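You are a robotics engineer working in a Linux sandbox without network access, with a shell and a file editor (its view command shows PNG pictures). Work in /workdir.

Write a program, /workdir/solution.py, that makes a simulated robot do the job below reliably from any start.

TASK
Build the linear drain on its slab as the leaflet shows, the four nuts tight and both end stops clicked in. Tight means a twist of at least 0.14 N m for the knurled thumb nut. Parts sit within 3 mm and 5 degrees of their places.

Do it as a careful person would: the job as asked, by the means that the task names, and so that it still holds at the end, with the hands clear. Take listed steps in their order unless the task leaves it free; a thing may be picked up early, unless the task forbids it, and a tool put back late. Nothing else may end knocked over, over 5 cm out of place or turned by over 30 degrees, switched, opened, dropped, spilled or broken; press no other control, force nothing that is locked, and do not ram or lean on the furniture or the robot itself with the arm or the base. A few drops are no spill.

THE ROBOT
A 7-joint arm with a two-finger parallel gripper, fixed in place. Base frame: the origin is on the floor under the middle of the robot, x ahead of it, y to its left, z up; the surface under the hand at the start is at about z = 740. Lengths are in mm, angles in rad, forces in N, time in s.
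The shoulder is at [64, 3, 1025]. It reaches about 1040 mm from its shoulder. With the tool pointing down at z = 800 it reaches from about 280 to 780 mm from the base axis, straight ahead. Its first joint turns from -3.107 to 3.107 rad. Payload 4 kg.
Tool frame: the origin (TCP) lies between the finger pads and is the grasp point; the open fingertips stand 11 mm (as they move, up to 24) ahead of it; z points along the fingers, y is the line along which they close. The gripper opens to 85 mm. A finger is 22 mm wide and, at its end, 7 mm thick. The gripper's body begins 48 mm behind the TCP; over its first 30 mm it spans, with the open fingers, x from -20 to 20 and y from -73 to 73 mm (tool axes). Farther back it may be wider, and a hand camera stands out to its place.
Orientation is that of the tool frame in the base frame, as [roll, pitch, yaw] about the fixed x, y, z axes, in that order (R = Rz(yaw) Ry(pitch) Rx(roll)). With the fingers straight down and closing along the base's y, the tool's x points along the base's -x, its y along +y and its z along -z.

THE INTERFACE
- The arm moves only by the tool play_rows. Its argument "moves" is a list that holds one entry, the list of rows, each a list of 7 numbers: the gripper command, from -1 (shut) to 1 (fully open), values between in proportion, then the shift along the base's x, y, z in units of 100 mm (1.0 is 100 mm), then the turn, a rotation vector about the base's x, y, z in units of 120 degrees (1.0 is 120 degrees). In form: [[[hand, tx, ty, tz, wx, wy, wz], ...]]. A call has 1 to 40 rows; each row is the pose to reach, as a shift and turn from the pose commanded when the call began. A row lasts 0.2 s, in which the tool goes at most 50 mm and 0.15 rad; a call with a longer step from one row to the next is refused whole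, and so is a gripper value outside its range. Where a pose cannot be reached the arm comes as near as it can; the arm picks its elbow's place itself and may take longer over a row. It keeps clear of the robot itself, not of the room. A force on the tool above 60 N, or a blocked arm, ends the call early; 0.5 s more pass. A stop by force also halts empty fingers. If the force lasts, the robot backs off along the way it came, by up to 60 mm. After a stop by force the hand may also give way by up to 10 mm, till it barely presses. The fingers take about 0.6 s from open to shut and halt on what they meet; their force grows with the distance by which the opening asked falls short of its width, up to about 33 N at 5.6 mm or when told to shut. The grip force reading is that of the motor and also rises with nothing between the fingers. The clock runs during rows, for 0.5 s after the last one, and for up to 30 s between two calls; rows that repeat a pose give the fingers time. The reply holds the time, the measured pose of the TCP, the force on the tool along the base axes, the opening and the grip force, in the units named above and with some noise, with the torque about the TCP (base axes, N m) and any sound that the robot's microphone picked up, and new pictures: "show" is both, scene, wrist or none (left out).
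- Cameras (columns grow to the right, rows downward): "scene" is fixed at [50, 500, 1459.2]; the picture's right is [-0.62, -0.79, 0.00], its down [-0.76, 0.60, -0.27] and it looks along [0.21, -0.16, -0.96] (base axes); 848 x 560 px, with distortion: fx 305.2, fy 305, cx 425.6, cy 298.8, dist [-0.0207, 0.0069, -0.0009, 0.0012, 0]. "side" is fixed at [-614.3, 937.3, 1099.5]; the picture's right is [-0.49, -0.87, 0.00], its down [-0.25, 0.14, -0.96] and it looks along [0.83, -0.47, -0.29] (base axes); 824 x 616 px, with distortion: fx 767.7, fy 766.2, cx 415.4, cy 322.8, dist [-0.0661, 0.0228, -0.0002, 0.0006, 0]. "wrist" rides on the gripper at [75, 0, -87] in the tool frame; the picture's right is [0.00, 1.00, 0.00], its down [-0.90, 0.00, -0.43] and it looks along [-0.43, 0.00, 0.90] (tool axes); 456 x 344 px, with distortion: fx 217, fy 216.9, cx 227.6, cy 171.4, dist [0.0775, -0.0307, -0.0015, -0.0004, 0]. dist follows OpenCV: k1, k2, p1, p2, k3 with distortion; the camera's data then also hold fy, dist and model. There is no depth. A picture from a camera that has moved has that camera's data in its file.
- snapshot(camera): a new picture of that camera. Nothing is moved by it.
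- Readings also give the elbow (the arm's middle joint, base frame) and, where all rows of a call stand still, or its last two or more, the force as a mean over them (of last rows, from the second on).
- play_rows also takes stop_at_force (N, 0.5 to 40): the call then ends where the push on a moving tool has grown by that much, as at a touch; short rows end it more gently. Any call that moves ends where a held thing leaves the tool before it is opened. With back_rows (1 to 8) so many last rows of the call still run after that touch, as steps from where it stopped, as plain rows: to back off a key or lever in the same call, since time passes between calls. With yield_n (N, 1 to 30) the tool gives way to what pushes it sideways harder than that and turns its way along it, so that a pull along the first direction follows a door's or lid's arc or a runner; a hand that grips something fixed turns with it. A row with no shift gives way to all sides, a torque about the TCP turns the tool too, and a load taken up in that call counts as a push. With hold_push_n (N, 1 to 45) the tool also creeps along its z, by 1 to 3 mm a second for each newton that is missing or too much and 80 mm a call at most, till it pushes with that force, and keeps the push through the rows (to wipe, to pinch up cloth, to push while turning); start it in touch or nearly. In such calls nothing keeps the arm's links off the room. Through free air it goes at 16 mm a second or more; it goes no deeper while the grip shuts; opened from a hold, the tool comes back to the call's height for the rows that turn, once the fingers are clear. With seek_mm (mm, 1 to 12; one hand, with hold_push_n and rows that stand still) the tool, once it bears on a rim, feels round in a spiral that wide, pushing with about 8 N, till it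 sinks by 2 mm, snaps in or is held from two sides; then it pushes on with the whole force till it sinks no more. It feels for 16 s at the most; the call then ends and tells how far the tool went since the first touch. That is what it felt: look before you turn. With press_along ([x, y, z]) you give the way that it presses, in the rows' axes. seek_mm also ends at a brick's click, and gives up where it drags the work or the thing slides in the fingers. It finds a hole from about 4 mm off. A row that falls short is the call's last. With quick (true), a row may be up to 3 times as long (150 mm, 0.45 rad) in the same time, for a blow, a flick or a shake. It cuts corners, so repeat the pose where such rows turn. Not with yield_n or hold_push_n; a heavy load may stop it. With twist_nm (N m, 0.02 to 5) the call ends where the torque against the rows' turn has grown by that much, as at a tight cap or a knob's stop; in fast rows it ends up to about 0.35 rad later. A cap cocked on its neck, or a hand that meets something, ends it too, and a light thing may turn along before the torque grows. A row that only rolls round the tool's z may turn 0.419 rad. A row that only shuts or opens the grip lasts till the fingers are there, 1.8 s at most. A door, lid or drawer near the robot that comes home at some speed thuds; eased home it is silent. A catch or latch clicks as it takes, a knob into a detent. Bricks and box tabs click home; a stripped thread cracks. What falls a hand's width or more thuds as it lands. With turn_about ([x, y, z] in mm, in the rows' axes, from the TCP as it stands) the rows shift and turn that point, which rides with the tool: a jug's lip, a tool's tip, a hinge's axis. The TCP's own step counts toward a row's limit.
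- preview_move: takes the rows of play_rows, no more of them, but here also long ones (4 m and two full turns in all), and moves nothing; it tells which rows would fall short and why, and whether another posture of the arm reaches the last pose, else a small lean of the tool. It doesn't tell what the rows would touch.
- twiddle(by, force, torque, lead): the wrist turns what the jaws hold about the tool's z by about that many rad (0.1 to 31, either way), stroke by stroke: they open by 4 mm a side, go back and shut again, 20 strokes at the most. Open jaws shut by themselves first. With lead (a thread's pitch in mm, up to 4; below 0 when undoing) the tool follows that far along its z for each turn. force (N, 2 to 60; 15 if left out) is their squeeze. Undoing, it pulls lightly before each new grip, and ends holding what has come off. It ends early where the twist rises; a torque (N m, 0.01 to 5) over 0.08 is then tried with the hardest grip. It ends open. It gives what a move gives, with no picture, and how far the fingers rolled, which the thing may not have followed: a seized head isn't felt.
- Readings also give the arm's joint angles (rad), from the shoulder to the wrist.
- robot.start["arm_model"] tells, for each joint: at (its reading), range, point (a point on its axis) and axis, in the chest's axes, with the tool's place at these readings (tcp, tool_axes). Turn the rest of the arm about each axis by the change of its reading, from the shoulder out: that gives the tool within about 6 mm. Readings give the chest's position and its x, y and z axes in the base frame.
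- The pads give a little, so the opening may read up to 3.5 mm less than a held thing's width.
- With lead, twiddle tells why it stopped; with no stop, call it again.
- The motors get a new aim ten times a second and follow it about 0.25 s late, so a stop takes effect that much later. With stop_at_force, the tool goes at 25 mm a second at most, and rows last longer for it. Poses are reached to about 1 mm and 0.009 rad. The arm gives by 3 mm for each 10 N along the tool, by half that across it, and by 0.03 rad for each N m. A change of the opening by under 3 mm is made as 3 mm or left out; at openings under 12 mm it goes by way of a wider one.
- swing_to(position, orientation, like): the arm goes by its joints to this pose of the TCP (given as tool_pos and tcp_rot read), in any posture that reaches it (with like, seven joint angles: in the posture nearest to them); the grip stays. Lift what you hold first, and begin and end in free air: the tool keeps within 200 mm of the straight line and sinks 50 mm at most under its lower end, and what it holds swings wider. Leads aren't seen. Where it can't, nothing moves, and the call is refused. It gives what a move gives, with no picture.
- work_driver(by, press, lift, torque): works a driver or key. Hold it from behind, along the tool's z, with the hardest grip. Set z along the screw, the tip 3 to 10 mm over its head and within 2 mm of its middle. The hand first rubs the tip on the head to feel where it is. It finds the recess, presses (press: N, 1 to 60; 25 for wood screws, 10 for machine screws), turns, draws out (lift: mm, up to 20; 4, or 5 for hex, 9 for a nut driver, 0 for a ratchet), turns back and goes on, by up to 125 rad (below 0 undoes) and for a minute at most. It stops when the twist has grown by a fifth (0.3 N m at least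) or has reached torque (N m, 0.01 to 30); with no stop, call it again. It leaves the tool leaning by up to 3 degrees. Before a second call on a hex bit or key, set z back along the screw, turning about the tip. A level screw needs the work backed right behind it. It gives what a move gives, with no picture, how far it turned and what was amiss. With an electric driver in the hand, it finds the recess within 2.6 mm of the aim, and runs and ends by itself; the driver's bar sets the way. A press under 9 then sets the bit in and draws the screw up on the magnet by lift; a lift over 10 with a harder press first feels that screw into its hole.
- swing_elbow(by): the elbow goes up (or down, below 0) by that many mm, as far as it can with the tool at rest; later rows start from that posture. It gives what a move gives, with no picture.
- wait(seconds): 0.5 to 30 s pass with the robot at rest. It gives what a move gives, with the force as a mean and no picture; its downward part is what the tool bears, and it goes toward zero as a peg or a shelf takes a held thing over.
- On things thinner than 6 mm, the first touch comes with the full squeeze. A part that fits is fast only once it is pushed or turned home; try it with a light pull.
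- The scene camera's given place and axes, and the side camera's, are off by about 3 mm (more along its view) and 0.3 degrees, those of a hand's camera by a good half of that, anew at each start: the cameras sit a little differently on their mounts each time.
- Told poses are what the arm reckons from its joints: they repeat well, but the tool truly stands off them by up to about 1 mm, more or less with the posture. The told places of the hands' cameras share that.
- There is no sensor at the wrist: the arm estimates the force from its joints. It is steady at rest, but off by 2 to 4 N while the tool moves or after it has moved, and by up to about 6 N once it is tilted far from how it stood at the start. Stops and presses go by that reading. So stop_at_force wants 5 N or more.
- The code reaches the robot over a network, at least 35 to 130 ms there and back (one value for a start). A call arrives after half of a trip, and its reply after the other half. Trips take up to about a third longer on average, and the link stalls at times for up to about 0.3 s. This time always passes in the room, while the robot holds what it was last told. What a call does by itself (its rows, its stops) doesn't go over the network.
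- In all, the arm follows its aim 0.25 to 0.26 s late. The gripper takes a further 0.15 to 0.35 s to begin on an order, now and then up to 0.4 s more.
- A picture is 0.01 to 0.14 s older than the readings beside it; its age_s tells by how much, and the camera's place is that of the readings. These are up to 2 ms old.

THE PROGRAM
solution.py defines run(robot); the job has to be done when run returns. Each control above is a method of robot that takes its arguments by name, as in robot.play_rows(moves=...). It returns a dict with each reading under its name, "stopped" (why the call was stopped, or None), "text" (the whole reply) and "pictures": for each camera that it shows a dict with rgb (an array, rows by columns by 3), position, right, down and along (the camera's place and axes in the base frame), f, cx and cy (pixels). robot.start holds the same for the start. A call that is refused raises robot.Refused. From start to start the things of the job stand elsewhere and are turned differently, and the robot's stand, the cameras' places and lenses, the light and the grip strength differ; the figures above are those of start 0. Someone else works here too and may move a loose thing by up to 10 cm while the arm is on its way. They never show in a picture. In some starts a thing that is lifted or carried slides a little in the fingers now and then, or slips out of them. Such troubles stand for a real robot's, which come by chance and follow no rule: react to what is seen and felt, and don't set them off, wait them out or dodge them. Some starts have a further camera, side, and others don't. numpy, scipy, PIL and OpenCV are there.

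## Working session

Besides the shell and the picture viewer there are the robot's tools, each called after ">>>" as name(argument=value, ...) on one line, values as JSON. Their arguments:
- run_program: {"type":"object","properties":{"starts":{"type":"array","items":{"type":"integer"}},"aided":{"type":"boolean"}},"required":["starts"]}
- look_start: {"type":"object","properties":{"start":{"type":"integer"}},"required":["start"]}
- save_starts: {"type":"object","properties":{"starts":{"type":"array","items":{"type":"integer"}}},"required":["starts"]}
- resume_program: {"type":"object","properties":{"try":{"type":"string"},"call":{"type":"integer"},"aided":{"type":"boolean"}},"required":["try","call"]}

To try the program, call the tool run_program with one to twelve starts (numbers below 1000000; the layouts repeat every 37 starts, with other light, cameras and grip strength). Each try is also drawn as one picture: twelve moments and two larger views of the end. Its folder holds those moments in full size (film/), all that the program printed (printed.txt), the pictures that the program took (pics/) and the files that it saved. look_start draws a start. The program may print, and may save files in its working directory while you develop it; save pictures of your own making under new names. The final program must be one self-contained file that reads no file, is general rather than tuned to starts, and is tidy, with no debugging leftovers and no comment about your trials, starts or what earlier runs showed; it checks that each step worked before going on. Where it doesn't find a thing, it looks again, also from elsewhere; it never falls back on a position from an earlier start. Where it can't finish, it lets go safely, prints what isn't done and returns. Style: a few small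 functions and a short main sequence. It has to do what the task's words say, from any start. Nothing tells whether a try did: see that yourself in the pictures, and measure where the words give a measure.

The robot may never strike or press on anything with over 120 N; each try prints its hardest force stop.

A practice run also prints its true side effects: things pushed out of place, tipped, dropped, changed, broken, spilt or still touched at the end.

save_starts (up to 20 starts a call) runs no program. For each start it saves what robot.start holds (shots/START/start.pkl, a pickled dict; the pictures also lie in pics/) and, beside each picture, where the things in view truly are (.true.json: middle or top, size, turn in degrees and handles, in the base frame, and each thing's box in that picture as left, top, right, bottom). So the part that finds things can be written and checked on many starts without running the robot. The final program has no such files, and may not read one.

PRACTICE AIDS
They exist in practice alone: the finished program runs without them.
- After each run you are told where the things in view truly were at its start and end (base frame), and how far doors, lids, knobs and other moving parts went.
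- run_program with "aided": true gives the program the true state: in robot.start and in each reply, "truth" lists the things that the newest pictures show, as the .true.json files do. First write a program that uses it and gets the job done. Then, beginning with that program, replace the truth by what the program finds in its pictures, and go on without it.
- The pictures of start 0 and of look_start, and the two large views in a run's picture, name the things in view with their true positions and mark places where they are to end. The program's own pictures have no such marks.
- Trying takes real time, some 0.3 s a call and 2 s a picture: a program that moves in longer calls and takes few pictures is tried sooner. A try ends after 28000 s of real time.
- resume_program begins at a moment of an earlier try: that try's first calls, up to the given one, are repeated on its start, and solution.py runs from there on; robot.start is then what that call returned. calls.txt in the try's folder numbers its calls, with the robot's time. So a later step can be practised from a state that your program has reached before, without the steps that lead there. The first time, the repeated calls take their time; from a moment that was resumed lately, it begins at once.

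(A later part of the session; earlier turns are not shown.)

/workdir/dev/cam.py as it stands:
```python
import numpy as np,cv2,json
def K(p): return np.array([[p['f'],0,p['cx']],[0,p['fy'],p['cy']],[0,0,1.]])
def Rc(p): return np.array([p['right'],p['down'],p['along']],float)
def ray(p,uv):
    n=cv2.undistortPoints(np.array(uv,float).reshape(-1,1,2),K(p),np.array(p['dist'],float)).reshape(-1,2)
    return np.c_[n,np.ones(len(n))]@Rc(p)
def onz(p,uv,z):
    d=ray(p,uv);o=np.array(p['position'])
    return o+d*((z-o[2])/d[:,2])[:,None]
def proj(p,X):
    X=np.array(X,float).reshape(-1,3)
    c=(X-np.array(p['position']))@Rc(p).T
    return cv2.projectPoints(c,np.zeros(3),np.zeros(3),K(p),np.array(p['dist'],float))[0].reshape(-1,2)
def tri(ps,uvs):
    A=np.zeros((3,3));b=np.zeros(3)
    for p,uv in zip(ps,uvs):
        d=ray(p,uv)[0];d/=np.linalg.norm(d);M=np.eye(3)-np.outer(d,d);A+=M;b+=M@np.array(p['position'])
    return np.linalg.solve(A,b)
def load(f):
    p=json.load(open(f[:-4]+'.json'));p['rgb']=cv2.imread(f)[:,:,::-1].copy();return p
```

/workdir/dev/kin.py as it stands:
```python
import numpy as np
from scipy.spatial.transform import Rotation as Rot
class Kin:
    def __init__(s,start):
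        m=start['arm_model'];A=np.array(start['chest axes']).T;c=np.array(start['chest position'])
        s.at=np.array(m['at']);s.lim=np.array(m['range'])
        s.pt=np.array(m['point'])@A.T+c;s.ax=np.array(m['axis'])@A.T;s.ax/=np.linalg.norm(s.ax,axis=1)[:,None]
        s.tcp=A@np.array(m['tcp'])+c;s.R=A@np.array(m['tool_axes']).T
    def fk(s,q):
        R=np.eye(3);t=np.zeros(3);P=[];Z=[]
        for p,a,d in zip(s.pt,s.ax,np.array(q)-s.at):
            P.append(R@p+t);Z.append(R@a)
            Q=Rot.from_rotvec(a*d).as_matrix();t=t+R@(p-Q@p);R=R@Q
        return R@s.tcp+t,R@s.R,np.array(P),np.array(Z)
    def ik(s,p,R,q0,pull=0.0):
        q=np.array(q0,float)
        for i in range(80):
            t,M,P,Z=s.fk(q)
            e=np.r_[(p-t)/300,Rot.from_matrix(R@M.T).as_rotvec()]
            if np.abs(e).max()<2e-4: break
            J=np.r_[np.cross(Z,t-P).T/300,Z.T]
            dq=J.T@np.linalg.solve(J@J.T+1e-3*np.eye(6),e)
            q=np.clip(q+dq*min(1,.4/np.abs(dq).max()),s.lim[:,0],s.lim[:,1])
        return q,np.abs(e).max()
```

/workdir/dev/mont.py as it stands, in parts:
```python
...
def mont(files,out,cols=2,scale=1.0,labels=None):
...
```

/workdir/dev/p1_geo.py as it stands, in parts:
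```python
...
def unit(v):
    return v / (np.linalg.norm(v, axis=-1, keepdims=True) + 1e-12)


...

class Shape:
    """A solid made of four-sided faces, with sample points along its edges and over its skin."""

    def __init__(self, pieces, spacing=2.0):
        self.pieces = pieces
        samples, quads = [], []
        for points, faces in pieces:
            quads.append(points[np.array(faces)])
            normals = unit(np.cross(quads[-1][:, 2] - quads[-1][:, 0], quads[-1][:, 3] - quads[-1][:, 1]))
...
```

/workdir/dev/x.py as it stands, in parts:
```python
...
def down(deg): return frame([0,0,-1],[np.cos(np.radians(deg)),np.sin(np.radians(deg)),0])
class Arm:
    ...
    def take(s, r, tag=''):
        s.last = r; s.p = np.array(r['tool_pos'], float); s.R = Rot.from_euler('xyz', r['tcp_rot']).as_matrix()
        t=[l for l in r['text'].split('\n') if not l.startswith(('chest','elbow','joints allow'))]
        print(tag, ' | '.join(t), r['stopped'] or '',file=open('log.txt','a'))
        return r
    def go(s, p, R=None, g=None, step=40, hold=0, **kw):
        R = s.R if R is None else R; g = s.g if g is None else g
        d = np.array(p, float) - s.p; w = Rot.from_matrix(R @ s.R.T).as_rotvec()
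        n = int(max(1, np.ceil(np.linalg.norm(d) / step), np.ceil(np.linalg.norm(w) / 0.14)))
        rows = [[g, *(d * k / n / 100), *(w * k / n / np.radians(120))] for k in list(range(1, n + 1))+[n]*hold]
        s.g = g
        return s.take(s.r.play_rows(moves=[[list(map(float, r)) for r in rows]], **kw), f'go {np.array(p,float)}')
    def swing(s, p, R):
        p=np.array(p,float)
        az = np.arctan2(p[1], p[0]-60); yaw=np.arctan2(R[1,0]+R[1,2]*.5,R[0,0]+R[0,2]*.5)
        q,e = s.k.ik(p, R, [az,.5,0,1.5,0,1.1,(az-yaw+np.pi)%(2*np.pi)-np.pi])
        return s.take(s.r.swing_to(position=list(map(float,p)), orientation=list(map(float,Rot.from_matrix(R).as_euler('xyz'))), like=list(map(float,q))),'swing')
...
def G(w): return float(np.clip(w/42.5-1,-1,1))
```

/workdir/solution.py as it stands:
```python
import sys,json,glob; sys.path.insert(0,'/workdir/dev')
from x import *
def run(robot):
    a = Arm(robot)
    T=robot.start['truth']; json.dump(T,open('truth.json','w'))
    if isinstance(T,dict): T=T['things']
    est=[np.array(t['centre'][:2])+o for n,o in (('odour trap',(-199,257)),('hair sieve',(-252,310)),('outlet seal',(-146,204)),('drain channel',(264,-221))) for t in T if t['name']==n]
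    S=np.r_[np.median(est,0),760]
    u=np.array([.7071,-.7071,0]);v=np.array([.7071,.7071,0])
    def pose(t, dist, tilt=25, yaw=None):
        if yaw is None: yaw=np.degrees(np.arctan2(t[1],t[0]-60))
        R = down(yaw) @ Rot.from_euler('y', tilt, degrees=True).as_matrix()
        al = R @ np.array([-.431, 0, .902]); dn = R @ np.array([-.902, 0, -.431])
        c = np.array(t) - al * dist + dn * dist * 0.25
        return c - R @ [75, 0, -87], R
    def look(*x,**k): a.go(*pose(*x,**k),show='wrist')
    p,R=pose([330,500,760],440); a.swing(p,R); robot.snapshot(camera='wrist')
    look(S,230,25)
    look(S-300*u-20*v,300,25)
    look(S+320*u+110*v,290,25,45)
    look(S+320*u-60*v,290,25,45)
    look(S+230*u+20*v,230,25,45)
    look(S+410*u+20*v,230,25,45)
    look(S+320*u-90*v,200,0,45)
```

```bash
cd /workdir; cat dev/measure.py; cat dev/mont.py
```

```text
import sys,glob,json; sys.path.insert(0,'/workdir/dev')
from p1_geo import *
from cam import load,proj
from scipy.optimize import least_squares
def rawproj(p,Xw,D):
    C=pose(p['position'],np.array([p['right'],p['down'],p['along']]).T)
    u,_,vt=np.linalg.svd(C[:3,:3]);C[:3,:3]=u@vt
    C=C@nudged(np.eye(4),D);c=apply(inverse(C),Xw);x,y=c[:,0]/c[:,2],c[:,1]/c[:,2];r=x*x+y*y;k1,k2,p1,p2,_=p['dist'];s=1+k1*r+k2*r*r
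    return np.c_[p['f']*(x*s+2*p1*x*y+p2*(r+2*x*x))+p['cx'],p['fy']*(y*s+p1*(r+2*y*y)+2*p2*x*y)+p['cy']],C[:3,3]
def fingermask(p):
    m=np.ones(p['rgb'].shape[:2],np.uint8)
    if m.shape[0]==344:
        poly=np.array([(0,270),(55,255),(100,235),(128,199),(157,199),(157,240),(135,290),(150,305),(228,305),(228,344),(0,344)])
        cv2.fillPoly(m,[poly,np.c_[455-poly[:,0],poly[:,1]]],0);m[300:]=0
    return m
def measure(make,par,T,pics,D=np.zeros(6),sig=None,Dsig=1e-6,reach=(5,4,3,2,1.5,1.5),fixT=(0,0,0,1,1,0),out=None,minstr=4):
    names=list(par);x=np.r_[[par[n] for n in names],np.zeros(6),D];n=len(names);x0=x.copy()
    sg=np.r_[[3 if sig is None else sig.get(k,3) for k in names],np.where(fixT,1e-6,[20,20,20,.2,.2,.2]),np.array([1.7,1.7,1.7,.003,.003,.003])*Dsig]
    base=Shape(make(**par),2.5)
    # sample points are linear in the parameters
    def pts(pp):
        A=np.concatenate([q for q,_ in make(**pp)]);return A
    V0=pts(par);dV=[pts({**par,k:par[k]+1})-V0 for k in names]
    own=[]
    off=0
    for points,faces in base.pieces:
        quads=points[np.array(faces)];normals=unit(np.cross(quads[:,2]-quads[:,0],quads[:,3]-quads[:,1]));sides={}
        for face,normal in zip(faces,normals):
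            for a,b in zip(face,face[1:]+face[:1]): sides.setdefault((min(a,b),max(a,b)),[]).append(normal)
        for (a,b),pair in sides.items():
            al=points[b]-points[a]
            if len(pair)==2 and pair[0]@pair[1]<.9999 and al@al>1e-6:
                c=max(1,round(np.linalg.norm(al)/2.5));own+=[(a+off,b+off,(k+.5)/c) for k in range(c)]
        off+=len(points)
    own=np.array(own);ia,ib,t=own[:,0].astype(int),own[:,1].astype(int),own[:,2:]
    dP=np.array([d[ia]*(1-t)+d[ib]*t for d in dV]).reshape(n,len(ia),3)
    def world(x): return apply(nudged(T,x[n:n+6]),base.points+np.tensordot(x[:n]-x0[:n],dP,1))
    for L in reach:
        obs=[];W=world(x);Tn=nudged(T,x[n:n+6])
        for p in pics:
            _,eye=rawproj(p,W[:1],x[-6:]);idx,_=base.edges(apply(inverse(Tn),eye))
            u,_=rawproj(p,W[idx],x[-6:]);tg=unit(rawproj(p,W[idx]+base.tangents[idx]@Tn[:3,:3].T*.1,x[-6:])[0]-u);nn=np.c_[-tg[:,1],tg[:,0]]
            h,w=p['rgb'].shape[:2];ok=(u[:,0]>6)&(u[:,0]<w-6)&(u[:,1]>6)&(u[:,1]<h-6);ok[ok]=fingermask(p)[u[ok,1].astype(int),u[ok,0].astype(int)]>0
            idx,u,tg,nn=idx[ok],u[ok],tg[ok],nn[ok]
            if not len(idx): obs.append((idx,u,nn,np.zeros(0)));continue
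            s=np.arange(-L-1,L+1.01,.25);im=p['rgb'].astype(np.float32);prof=0
            for k in (-1,0,1):
                q=(u[:,None]+s[None,:,None]*nn[:,None]+k*tg[:,None]).astype(np.float32);prof=prof+cv2.remap(im,q[...,0],q[...,1],cv2.INTER_CUBIC)/3
            g=np.linalg.norm(prof[:,4:]-prof[:,:-4],axis=2);s=s[2:-2]
            pk=(g[:,1:-1]>g[:,2:])&(g[:,1:-1]>=g[:,:-2]);sc=pk*g[:,1:-1]/(g[:,1:-1]+20)*np.exp(-s[1:-1]**2/2/(L*.7)**2);j=sc.argmax(1)+1;r=np.arange(len(j))
            a,b,c=g[r,j-1],g[r,j],g[r,j+1];d=s[j]+.125*(a-c)/np.minimum(a-2*b+c,-1e-6);ok=(sc.max(1)>0)&(b>minstr)
            obs.append((idx[ok],(u+d[:,None]*nn)[ok],nn[ok],(b/(b+20))[ok]))
        def res(x):
            W=world(x);return np.concatenate([np.sum((rawproj(p,W[i],x[-6:])[0]-u)*nn,1)*w for p,(i,u,nn,w) in zip(pics,obs)]+[(x-x0)/sg*.3])
        x=least_squares(res,x,loss='soft_l1' if L>2 else 'cauchy',f_scale=.3,x_scale=sg,max_nfev=12).x
    if out:
        ims=[];W=world(x)
        for p,(i,u,nn,w) in zip(pics,obs):
            if len(i)<10: continue
            v=rawproj(p,W[i],x[-6:])[0];lo=np.maximum(v.min(0).astype(int)-8,0);hi=v.max(0).astype(int)+8;k=min(8,800/(hi-lo).max())
            im=cv2.resize(p['rgb'][lo[1]:hi[1],lo[0]:hi[0],::-1].copy(),None,fx=k,fy=k,interpolation=cv2.INTER_CUBIC)
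            for a in v: cv2.circle(im,tuple(((a-lo+.5)*k).astype(int)),1,(0,0,255),-1)
            ims.append(im)
        from mont import mont;mont(ims[:6],out,3 if len(ims)>4 else 2)
    r=res(x);return dict(zip(names,x[:n].round(2))),nudged(T,x[n:n+6]),x[-6:],np.median(np.abs(r))
import sys,cv2,numpy as np
def mont(files,out,cols=2,scale=1.0,labels=None):
    ims=[cv2.imread(f) if isinstance(f,str) else f for f in files]
    ims=[cv2.resize(i,None,fx=scale,fy=scale,interpolation=cv2.INTER_CUBIC if scale>1 else cv2.INTER_AREA) for i in ims]
    h=max(i.shape[0] for i in ims);w=max(i.shape[1] for i in ims)
    rows=(len(ims)+cols-1)//cols
    M=np.zeros((rows*h,cols*w,3),np.uint8)
    for k,i in enumerate(ims):
        M[k//cols*h:k//cols*h+i.shape[0],k%cols*w:k%cols*w+i.shape[1]]=i
        if labels: cv2.putText(M,str(labels[k]),(k%cols*w+4,k//cols*h+18),0,0.6,(0,255,255),2)
    cv2.imwrite(out,M)
if __name__=='__main__':
    mont(sys.argv[4:],sys.argv[1],int(sys.argv[2]),float(sys.argv[3]),[f.split('/')[-1][:-4] for f in sys.argv[4:]])
```

```bash
cd /workdir; ls runs/009_start38 runs/009_start38/pics runs/006_start0/pics runs/002_start1/pics| head -120; python3 dev/mont.py dev/m1.png 4 1.0 runs/009_start38/pics/*wrist.png; cat runs/009_start38/truth.json | head -c 1500
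```

```text
runs/002_start1/pics:
000_scene.json
000_scene.png
000_side.json
000_side.png
000_wrist.json
000_wrist.png

runs/006_start0/pics:
000_scene.json
000_scene.png
000_side.json
000_side.png
000_wrist.json
000_wrist.png
005_wrist.json
005_wrist.png
006_wrist.json
006_wrist.png
008_wrist.json
008_wrist.png
009_wrist.json
009_wrist.png
011_wrist.json
011_wrist.png
015_wrist.json
015_wrist.png
016_wrist.json
016_wrist.png
017_wrist.json
017_wrist.png
018_wrist.json
018_wrist.png
020_wrist.json
020_wrist.png
021_wrist.json
021_wrist.png
025_wrist.json
025_wrist.png
026_wrist.json
026_wrist.png
030_wrist.json
030_wrist.png
031_wrist.json
031_wrist.png
032_wrist.json
032_wrist.png
034_wrist.json
034_wrist.png
035_wrist.json
035_wrist.png
039_wrist.json
039_wrist.png
040_wrist.json
040_wrist.png
042_wrist.json
042_wrist.png
043_wrist.json
043_wrist.png
045_wrist.json
045_wrist.png
046_wrist.json
046_wrist.png

runs/009_start38:
calls.txt
film
film.png
log.txt
pics
printed.txt
solution.py
truth.json

runs/009_start38/pics:
000_scene.json
000_scene.png
000_side.json
000_side.png
000_wrist.json
000_wrist.png
003_wrist.json
003_wrist.png
004_wrist.json
004_wrist.png
005_wrist.json
005_wrist.png
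006_wrist.json
006_wrist.png
008_wrist.json
008_wrist.png
009_wrist.json
009_wrist.png
010_wrist.json
010_wrist.png
012_wrist.json
012_wrist.png
[{"name": "outlet seal", "centre": [470.0, 180.0, 763.0], "size": [55.0, 55.0, 22.0], "yaw": -45.0, "tilt": 0, "foot_top_z": [752.0, 774.0]}, {"name": "height sleeve", "centre": [485.0, 266.0, 756.0], "size": [17.0, 17.0, 32.0], "yaw": 72.0, "tilt": 0, "foot_top_z": [740.0, 772.0]}, {"name": "height sleeve", "centre": [424.0, 67.0, 768.0], "size": [17.0, 17.0, 32.0], "yaw": -45.0, "tilt": 0, "foot_top_z": [752.0, 784.0]}, {"name": "height sleeve", "centre": [504.0, -29.0, 768.0], "size": [17.0, 17.0, 32.0], "yaw": -128.0, "tilt": 0, "foot_top_z": [752.0, 784.0]}, {"name": "height sleeve", "centre": [604.0, 33.0, 756.0], "size": [17.0, 17.0, 32.0], "yaw": -175.0, "tilt": 0, "foot_top_z": [740.0, 772.0]}, {"name": "drain channel", "centre": [56.0, 600.0, 779.0], "size": [280.0, 136.0, 47.0], "yaw": 44.0, "tilt": 0, "foot_top_z": [756.0, 803.0]}, {"name": "support bridge", "centre": [593.0, 157.0, 766.0], "size": [16.0, 51.0, 28.0], "yaw": -45.0, "tilt": 0, "foot_top_z": [752.0, 779.0]}, {"name": "support bridge", "centre": [632.0, 117.0, 766.0], "size": [16.0, 51.0, 28.0], "yaw": -45.0, "tilt": 0, "foot_top_z": [752.0, 779.0]}, {"name": "odour trap", "centre": [366.0, 98.0, 765.0], "size": [43.0, 43.0, 27.0], "yaw": -161.0, "tilt": 0, "foot_top_z": [752.0, 779.0]}, {"name": "hair sieve", "centre": [576.0, 74.0, 767.0], "size": [38.0, 38.0, 30.0], "yaw": -45.0, "tilt": 0, "foot_top_z": [752.0, 782.0]}, {"name": "tile carrier", "centre": [191.0, 568.0, 756.0], "size": [250.0, 46.
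```

View /workdir/dev/m1.png

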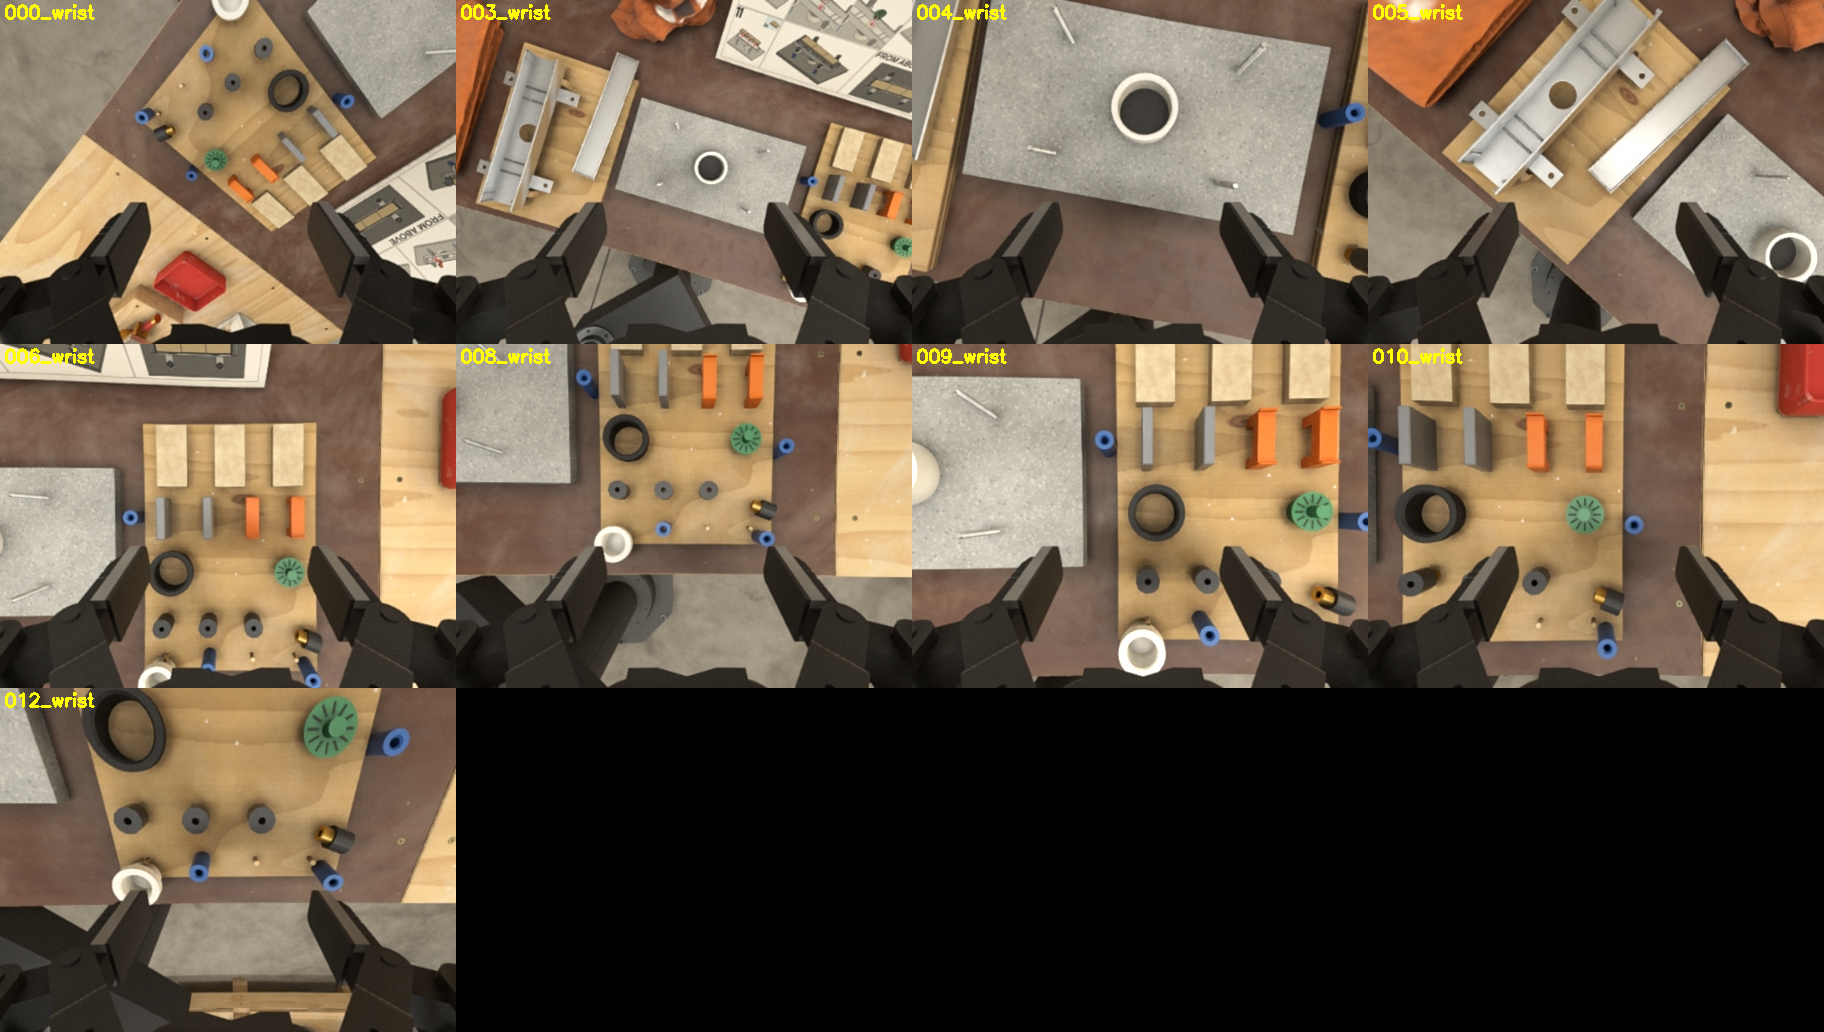

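View /workdir/start0/pics/000_scene.png

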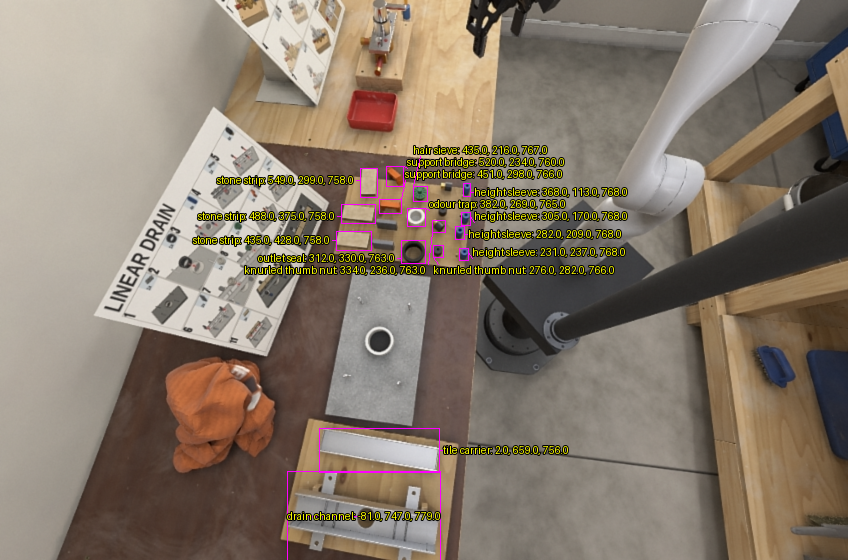

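```bash
cd /workdir; python3 dev/mont.py dev/m1.png 6 0.66 $(ls runs/006_start0/pics/*wrist.png | tail -n 24); cat runs/006_start0/pics/005_wrist.json
```

```text
{"position": [153.1, 495.7, 1081.0], "right": [0.7088, -0.7054, 0.0022], "down": [-0.7054, -0.7088, 0.0036], "along": [-0.0009, -0.004, -1.0], "f": 217.0, "cx": 227.6, "cy": 171.4, "fy": 216.9, "dist": [0.0775, -0.0307, -0.0015, -0.0004, 0], "model": "radial", "age_s": 0.021}
```

View /workdir/dev/m1.png

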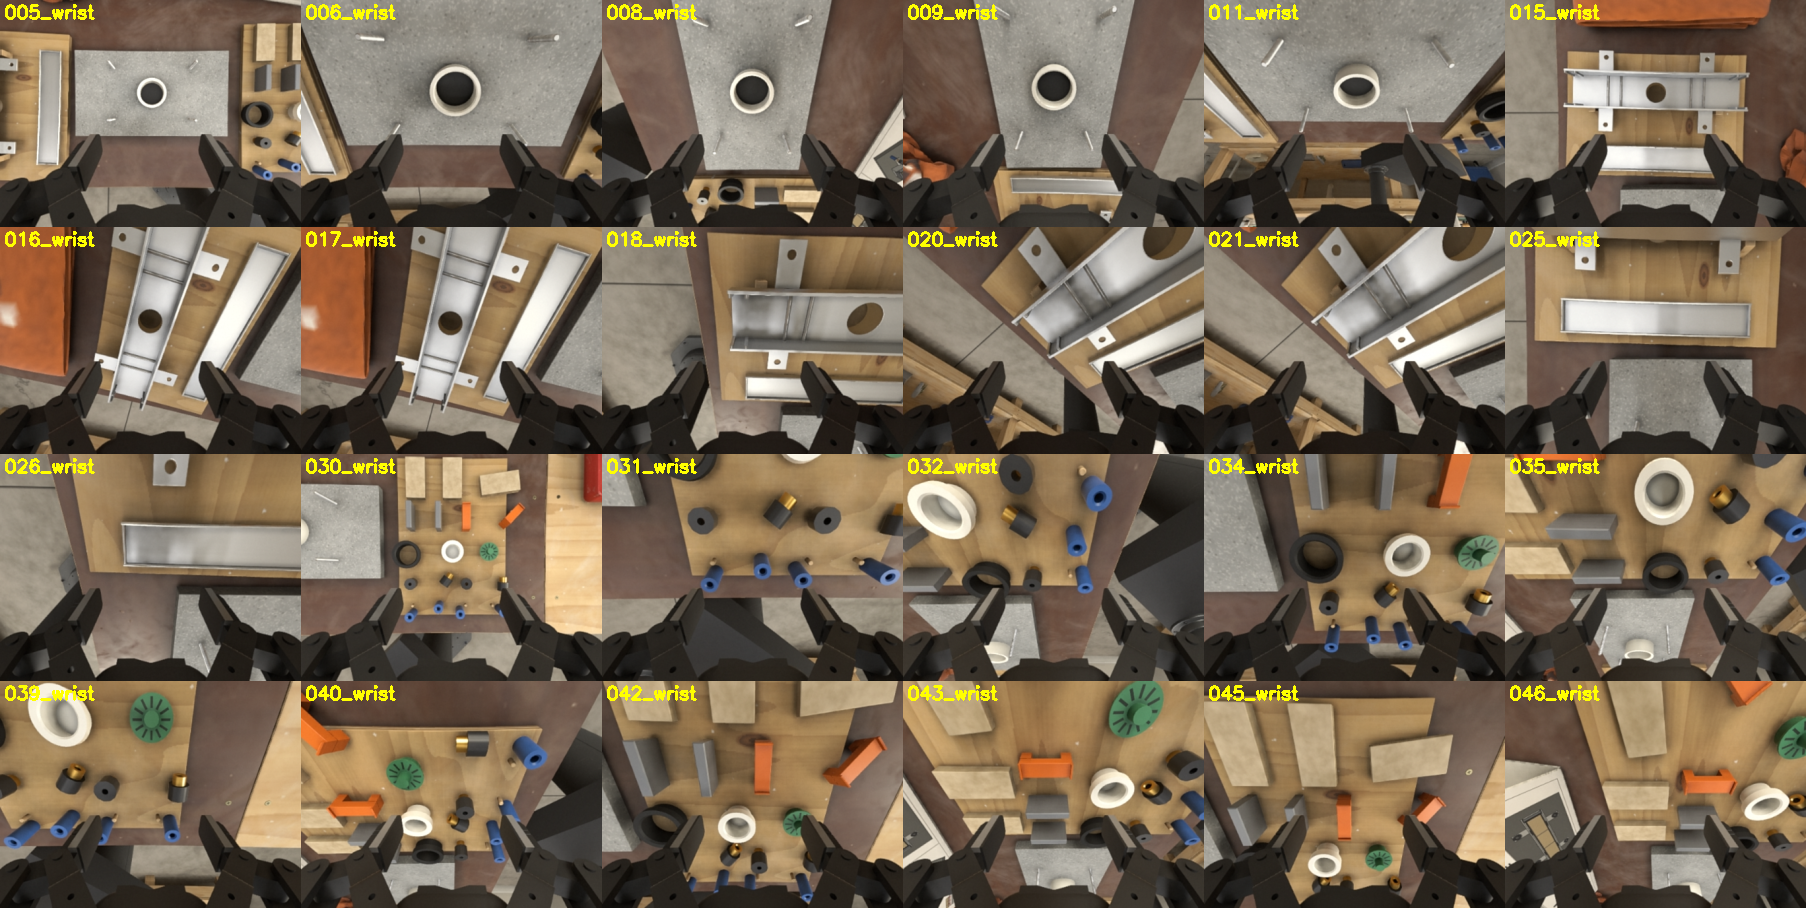

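```bash
cd /workdir; python3 - <<'E'
import cv2,sys
sys.path.insert(0,'dev')
from mont import mont
d='runs/006_start0/pics/'
a=cv2.imread(d+'018_wrist.png')[0:230,170:456];b=cv2.imread(d+'020_wrist.png')[0:230,140:426];c=cv2.imread(d+'026_wrist.png')[60:200,150:436];e=cv2.imread(d+'015_wrist.png')[20:160,70:356]
mont([a,b,c,e],'dev/m1.png',2,3)
E
```

```text
(no output)
```

View /workdir/dev/m1.png

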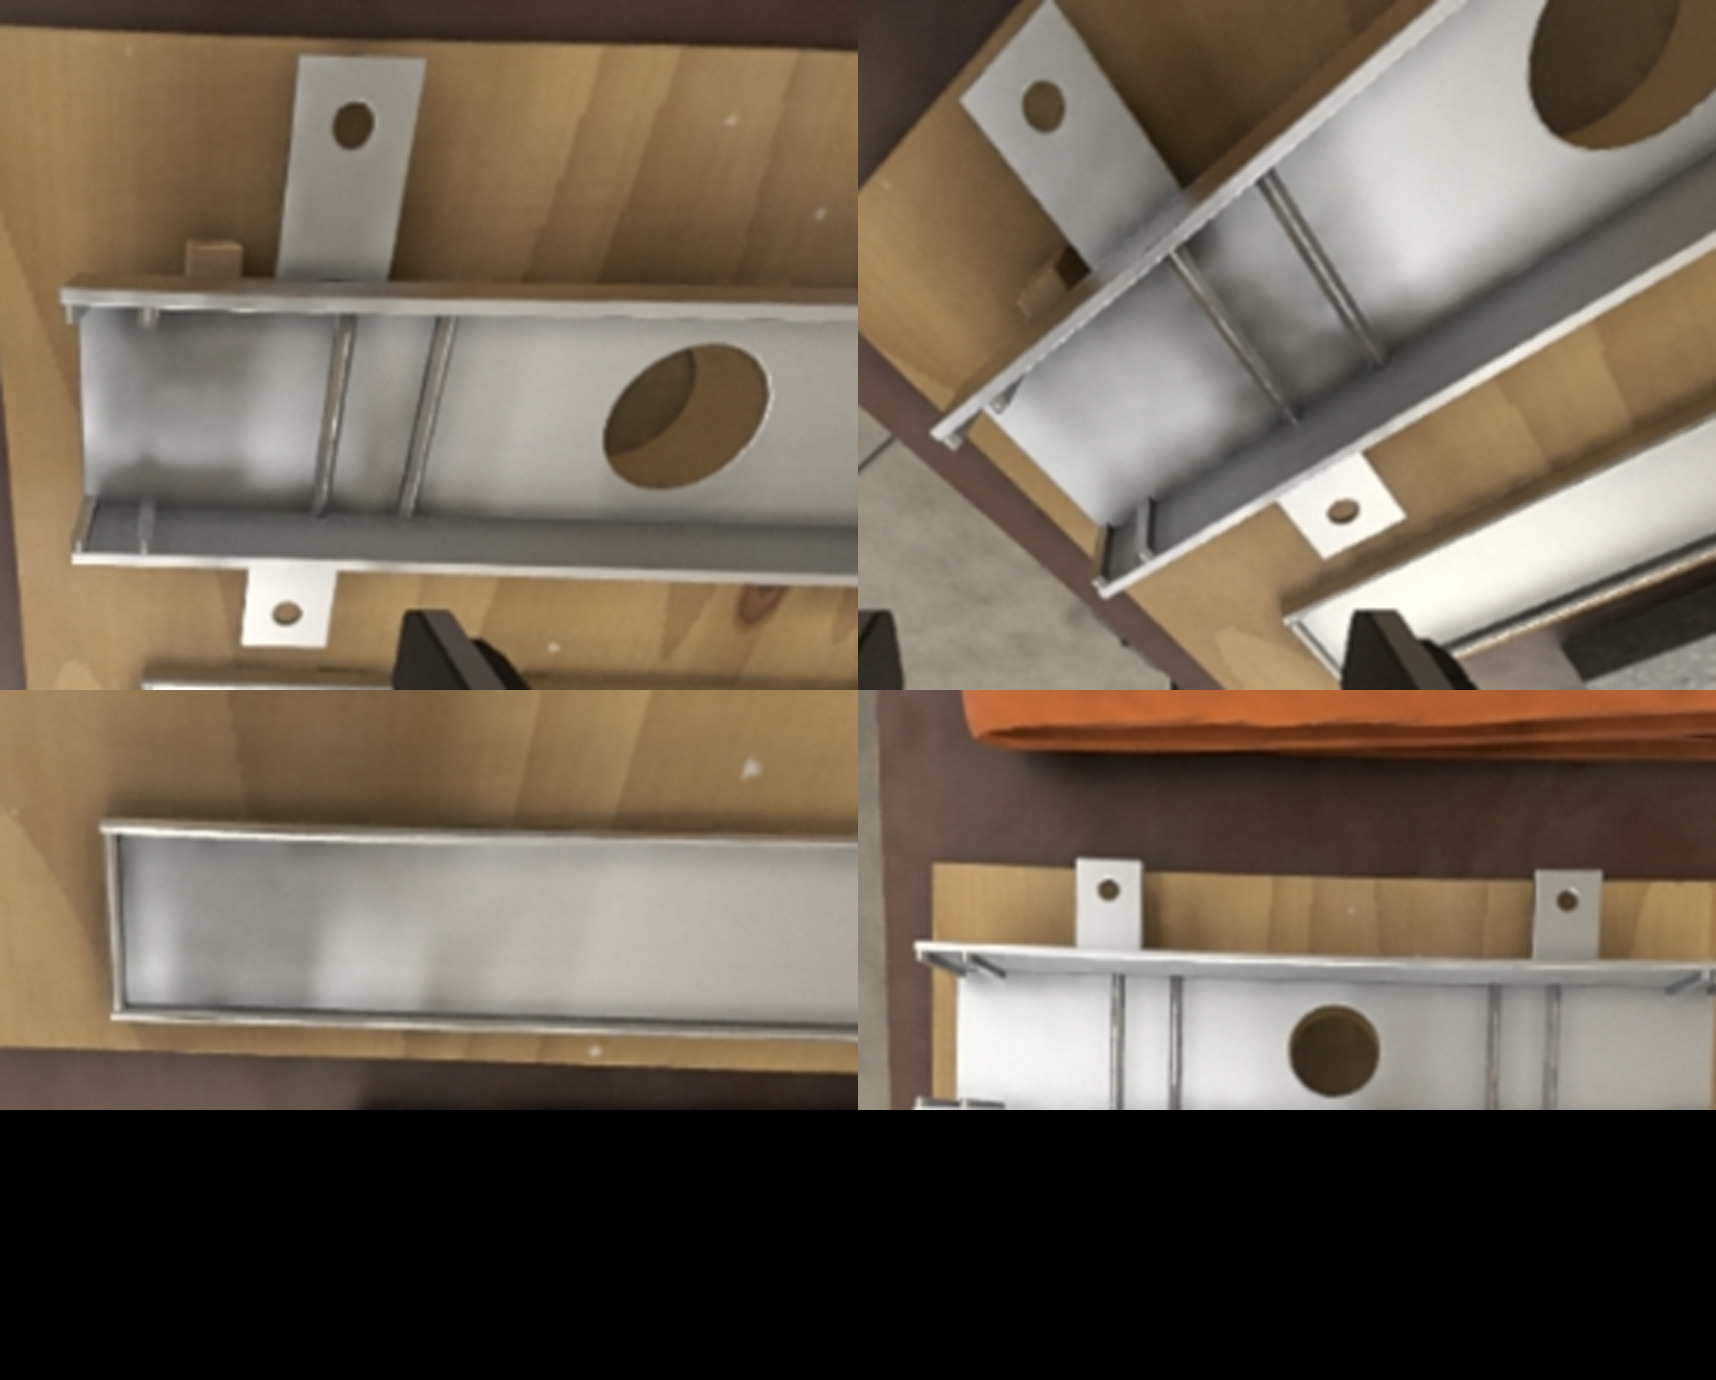

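```bash
cd /workdir; python3 - <<'E'
s=open('dev/p1_geo.py').read()
i=s.index('class Shape:')
s=s[:i]+'''def edge_samples(points, faces, spacing):
    """Points along a mesh's creases, each with its stretch of edge and the normals on both sides."""
    quads, sides, samples = points[np.array(faces)], {}, []
    for face, normal in zip(faces, unit(np.cross(quads[:, 2] - quads[:, 0], quads[:, 3] - quads[:, 1]))):
        for a, b in zip(face, face[1:] + face[:1]):
            sides.setdefault((min(a, b), max(a, b)), []).append(normal)
    for (a, b), pair in sides.items():
        along = points[b] - points[a]
        if len(pair) == 2 and pair[0] @ pair[1] < 0.9999 and along @ along > 1e-6:
            count = max(1, round(np.linalg.norm(along) / spacing))
            samples += [(points[a] + along * (k + 0.5) / count, along / count, *pair) for k in range(count)]
    return samples


class Shape:
    """A solid made of boxes and turned pieces; its origin lies half way up unless told otherwise."""

    def __init__(self, pieces, spacing=2.5, centred=True):
        heights = np.concatenate([points[:, 2] for points, _ in pieces])
        lift = Z * (heights.min() + heights.max()) / 2 * centred
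        self.pieces = [(points - lift, faces) for points, faces in pieces]
        self.quads = np.concatenate([points[np.array(faces)] for points, faces in self.pieces])
        self.corners = np.unique(self.quads.reshape(-1, 3).round(3), axis=0)
        self.half, self.radius = self.corners.max(0), np.linalg.norm(self.corners, axis=1).max()
        samples = np.array([sample for piece in self.pieces for sample in edge_samples(*piece, spacing)])
        for block in (points for points, _ in self.pieces if len(points) == 8):
            for side in (0.02, -0.02):
                beside = samples[:, 0] + side * (samples[:, 2] - samples[:, 3])
                samples = samples[~np.all((beside > block[0]) & (beside < block[7]), 1)]
        self.points, self.stretches, self.left, self.right = samples.transpose(1, 0, 2)
        self.sharp = np.sum(self.left * self.right, 1) < 0.8

    def depth(self, eye, points):
        """Where the sight lines from eye to the points first meet the solid (1 is at the point)."""
        quads = self.quads - eye
        normals = np.cross(quads[:, 2] - quads[:, 0], quads[:, 3] - quads[:, 1])
        offsets = np.sum(normals * quads[:, 0], 1)
        quads, normals, offsets = quads[offsets < 0], normals[offsets < 0], offsets[offsets < 0]
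        rays = points - eye
        walls = np.cross(quads, np.roll(quads, -1, 1))
        hit = rays @ walls[:, 0].T <= 1e-6
        for k in (1, 2, 3):
            hit &= rays @ walls[:, k].T <= 1e-6
        ray, face = np.nonzero(hit)
        first = np.full(len(rays), np.inf)
        np.minimum.at(first, ray, offsets[face] / np.minimum(np.sum(rays[ray] * normals[face], 1), -1e-9))
        return first

    def edges(self, eye):
        """Indices of the edge samples seen from eye, and which of them lie on the outline."""
        sight = eye - self.points
        left, right = np.sum(self.left * sight, 1) > 0, np.sum(self.right * sight, 1) > 0
        index = np.flatnonzero((left != right) | (left & self.sharp))
        first = self.depth(eye, self.points[index] + 0.2 * unit(self.left[index] + self.right[index]))
        return index[first > 0.997], np.isinf(first[first > 0.997])
'''
open('dev/p1_geo.py','w').write(s)
E
cat > dev/t0.py <<'E'
import sys,json; sys.path.insert(0,'/workdir/dev')
from x import *
def run(robot):
    a = Arm(robot)
    S=np.array([185,522.5,760])
    R=down(45); a.swing(S+[0,0,150],R)
    a.go(S+[70,-70,40],R)
    for w in (85,70,58,43,30,20,10,0):
        a.go(a.p,a.R,g=G(w),hold=3,show='both')
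    # small-move resolution
    a.go(a.p+[0,0,30],R,g=1)
    p0=a.p.copy()
    for d in ([.3,0,0],[.3,0,0],[-.3,0,0],[0,.5,0],[0,-.2,0],[0,0,.3],[0,0,-.3],[1,0,0],[-1,0,0]):
        q=a.p.copy();r=robot.play_rows(moves=[[[1,*[v/100 for v in d],0,0,0]]]);a.take(r);print(d,a.p-q,a.last['wrist_force'])
    for goal in (S+[0,0,100],S+[-60,100,80],S+[30,20,120]):
        for k in range(3):
            a.go(goal,R);print(k,a.p-goal,Rot.from_matrix(a.R@R.T).as_rotvec()*1000,a.last['wrist_force'])
E
cp dev/t0.py solution.py
```

```text
(no output)
```

>>> run_program(starts=[0])

```text
start 0: the program ran to its end; ended at 40 s after 29 calls; force stops 0; side effects: none; picture: runs/010_start0/film.png
truly, at the start (base frame, mm): outlet seal middle [312.0, 330.0, 763.0], turned 62.0 degrees; height sleeve middle [231.0, 237.0, 768.0], turned 31.0 degrees; height sleeve middle [282.0, 209.0, 768.0], turned -45.0 degrees; height sleeve middle [305.0, 170.0, 768.0], turned -62.0 degrees; height sleeve middle [368.0, 113.0, 768.0], turned 87.0 degrees; drain channel middle [-81.0, 747.0, 779.0], turned 43.0 degrees; support bridge middle [451.0, 298.0, 766.0], turned -45.0 degrees; support bridge middle [520.0, 234.0, 760.0], turned 90.0 degrees; odour trap middle [382.0, 269.0, 765.0], turned -45.0 degrees; hair sieve middle [435.0, 216.0, 767.0], turned -45.0 degrees; tile carrier middle [2.0, 659.0, 756.0], turned 43.0 degrees; stone strip middle [435.0, 428.0, 758.0], turned 45.0 degrees; stone strip middle [488.0, 375.0, 758.0], turned 45.0 degrees; stone strip middle [549.0, 299.0, 758.0], turned -38.0 degrees; knurled thumb nut middle [276.0, 282.0, 766.0], turned -45.0 degrees; knurled thumb nut middle [334.0, 236.0, 763.0], turned 11.0 degrees
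truly, at the end (base frame, mm): outlet seal middle [312.0, 330.0, 763.0], turned 62.0 degrees; height sleeve middle [231.0, 237.0, 768.0], turned 31.0 degrees; height sleeve middle [282.0, 209.0, 768.0], turned -45.0 degrees; height sleeve middle [305.0, 170.0, 768.0], turned -62.0 degrees; height sleeve middle [368.0, 113.0, 768.0], turned 87.0 degrees; drain channel middle [-81.0, 747.0, 779.0], turned 43.0 degrees; support bridge middle [451.0, 298.0, 766.0], turned -45.0 degrees; support bridge middle [520.0, 234.0, 760.0], turned 90.0 degrees; odour trap middle [382.0, 269.0, 765.0], turned -45.0 degrees; hair sieve middle [435.0, 216.0, 767.0], turned -45.0 degrees; tile carrier middle [2.0, 659.0, 756.0], turned 43.0 degrees; stone strip middle [435.0, 428.0, 758.0], turned 45.0 degrees; stone strip middle [488.0, 375.0, 758.0], turned 45.0 degrees; stone strip middle [549.0, 299.0, 758.0], turned -38.0 degrees; knurled thumb nut middle [276.0, 282.0, 766.0], turned -45.0 degrees; knurled thumb nut middle [334.0, 236.0, 763.0], turned 11.0 degrees
[0.3, 0, 0] [ 0.9  0.9 -0.3] [-1.9, 1.0, 1.1]
[0.3, 0, 0] [-0.1 -0.1 -0.1] [-2.0, 0.9, 1.1]
[-0.3, 0, 0] [0.  0.1 0.1] [-2.0, 0.9, 1.1]
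[0, 0.5, 0] [0. 0. 0.] [-1.9, 0.9, 1.1]
[0, -0.2, 0] [ 0.  -0.1  0. ] [-2.0, 0.9, 1.1]
[0, 0, 0.3] [0. 0. 0.] [-1.9, 0.9, 1.1]
[0, 0, -0.3] [0. 0. 0.] [-1.9, 0.9, 1.0]
[1, 0, 0] [0. 0. 0.] [-2.0, 1.0, 1.1]
[-1, 0, 0] [0. 0. 0.] [-2.0, 0.9, 1.1]
0 [ 0.1  0.5 -0.4] [-3.96 -1.12 -3.39] [-2.3, 2.7, 0.2]
1 [-0.7 -0.3  0.3] [-2.54  0.28  4.6 ] [-2.6, 1.9, 0.1]
2 [-0.1 -0.4 -0.3] [ 4.52 -5.38 -3.4 ] [-1.8, 1.9, 0.6]
0 [ 0.2 -0.3 -0.5] [-3.95 -1.13  3.61] [0.0, 0.1, 0.9]
1 [0.  0.8 0.3] [-0.3   5.37  3.59] [-1.3, 0.8, 1.0]
2 [ 0.2 -0.1  0.8] [ 8.9  -1.02 -6.38] [-1.1, 1.1, 0.6]
0 [-0.3 -0.1 -0.3] [-0.29  2.54 -0.4 ] [-1.7, 1.1, 1.6]
1 [ 0.  -0.4 -0.6] [-3.95  0.29 -0.39] [-1.7, 1.3, 0.8]
2 [0.7 0.5 0.5] [-3.25 -0.42 -0.4 ] [-1.7, 1.0, 0.2]
```

```bash
cd /workdir; cat > solution.py <<'E'
import sys,json; sys.path.insert(0,'/workdir/dev')
from x import *
def run(robot):
    a = Arm(robot)
    S=np.array([185,522.5,760])
    R=down(45); a.swing(S+[0,0,150],R)
    a.go(S+[0,0,100],R);a.take(robot.wait(seconds=1))
    p0=a.p.copy();R0=a.R.copy();c=np.zeros(3);q0=np.array(a.last['joint angles'])
    f=open('out.txt','w')
    def mv(d,n=1,hold=0,**k):
        nonlocal c
        d=np.array(d,float);c=c+d
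        a.take(robot.play_rows(moves=[[[1,*map(float,d*min(1,(i+1)/n)/100),0,0,0] for i in range(n+hold)]],**k))
        print(d,n,hold,'cmd',c,'err',a.p-p0-c,(Rot.from_matrix(a.R@R0.T).as_rotvec()*1000).round(0),((np.array(a.last['joint angles'])-q0)*1000).round(0),a.last['wrist_force'],a.last['time'],file=f)
    for k in range(12): mv([.4,0,0])
    for k in range(12): mv([-.4,0,0])
    for k in range(3): mv([0,0,-10]);mv([0,0,10])
    for k in range(3): mv([0,0,-10],5,3);mv([0,0,10],5,3)
    for k in range(6): mv([0,0,-3],2)
    for k in range(3): mv([0,0,0],1,5)
    for k in range(3): mv([0,0,18]);mv([0,0,-18],stop_at_force=8)
    f.close()
E
```

```text
(no output)
```

>>> run_program(starts=[0])

```text
start 0: the program ran to its end; ended at 63 s after 54 calls; force stops 0; side effects: none; picture: runs/011_start0/film.png
truly, at the start (base frame, mm): outlet seal middle [312.0, 330.0, 763.0], turned 62.0 degrees; height sleeve middle [231.0, 237.0, 768.0], turned 31.0 degrees; height sleeve middle [282.0, 209.0, 768.0], turned -45.0 degrees; height sleeve middle [305.0, 170.0, 768.0], turned -62.0 degrees; height sleeve middle [368.0, 113.0, 768.0], turned 87.0 degrees; drain channel middle [-81.0, 747.0, 779.0], turned 43.0 degrees; support bridge middle [451.0, 298.0, 766.0], turned -45.0 degrees; support bridge middle [520.0, 234.0, 760.0], turned 90.0 degrees; odour trap middle [382.0, 269.0, 765.0], turned -45.0 degrees; hair sieve middle [435.0, 216.0, 767.0], turned -45.0 degrees; tile carrier middle [2.0, 659.0, 756.0], turned 43.0 degrees; stone strip middle [435.0, 428.0, 758.0], turned 45.0 degrees; stone strip middle [488.0, 375.0, 758.0], turned 45.0 degrees; stone strip middle [549.0, 299.0, 758.0], turned -38.0 degrees; knurled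 thumb nut middle [276.0, 282.0, 766.0], turned -45.0 degrees; knurled thumb nut middle [334.0, 236.0, 763.0], turned 11.0 degrees
truly, at the end (base frame, mm): outlet seal middle [312.0, 330.0, 763.0], turned 62.0 degrees; height sleeve middle [231.0, 237.0, 768.0], turned 31.0 degrees; height sleeve middle [282.0, 209.0, 768.0], turned -45.0 degrees; height sleeve middle [305.0, 170.0, 768.0], turned -62.0 degrees; height sleeve middle [368.0, 113.0, 768.0], turned 87.0 degrees; drain channel middle [-81.0, 747.0, 779.0], turned 43.0 degrees; support bridge middle [451.0, 298.0, 766.0], turned -45.0 degrees; support bridge middle [520.0, 234.0, 760.0], turned 90.0 degrees; odour trap middle [382.0, 269.0, 765.0], turned -45.0 degrees; hair sieve middle [435.0, 216.0, 767.0], turned -45.0 degrees; tile carrier middle [2.0, 659.0, 756.0], turned 43.0 degrees; stone strip middle [435.0, 428.0, 758.0], turned 45.0 degrees; stone strip middle [488.0, 375.0, 758.0], turned 45.0 degrees; stone strip middle [549.0, 299.0, 758.0], turned -38.0 degrees; knurled thumb nut middle [276.0, 282.0, 766.0], turned -45.0 degrees; knurled thumb nut middle [334.0, 236.0, 763.0], turned 11.0 degrees
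```

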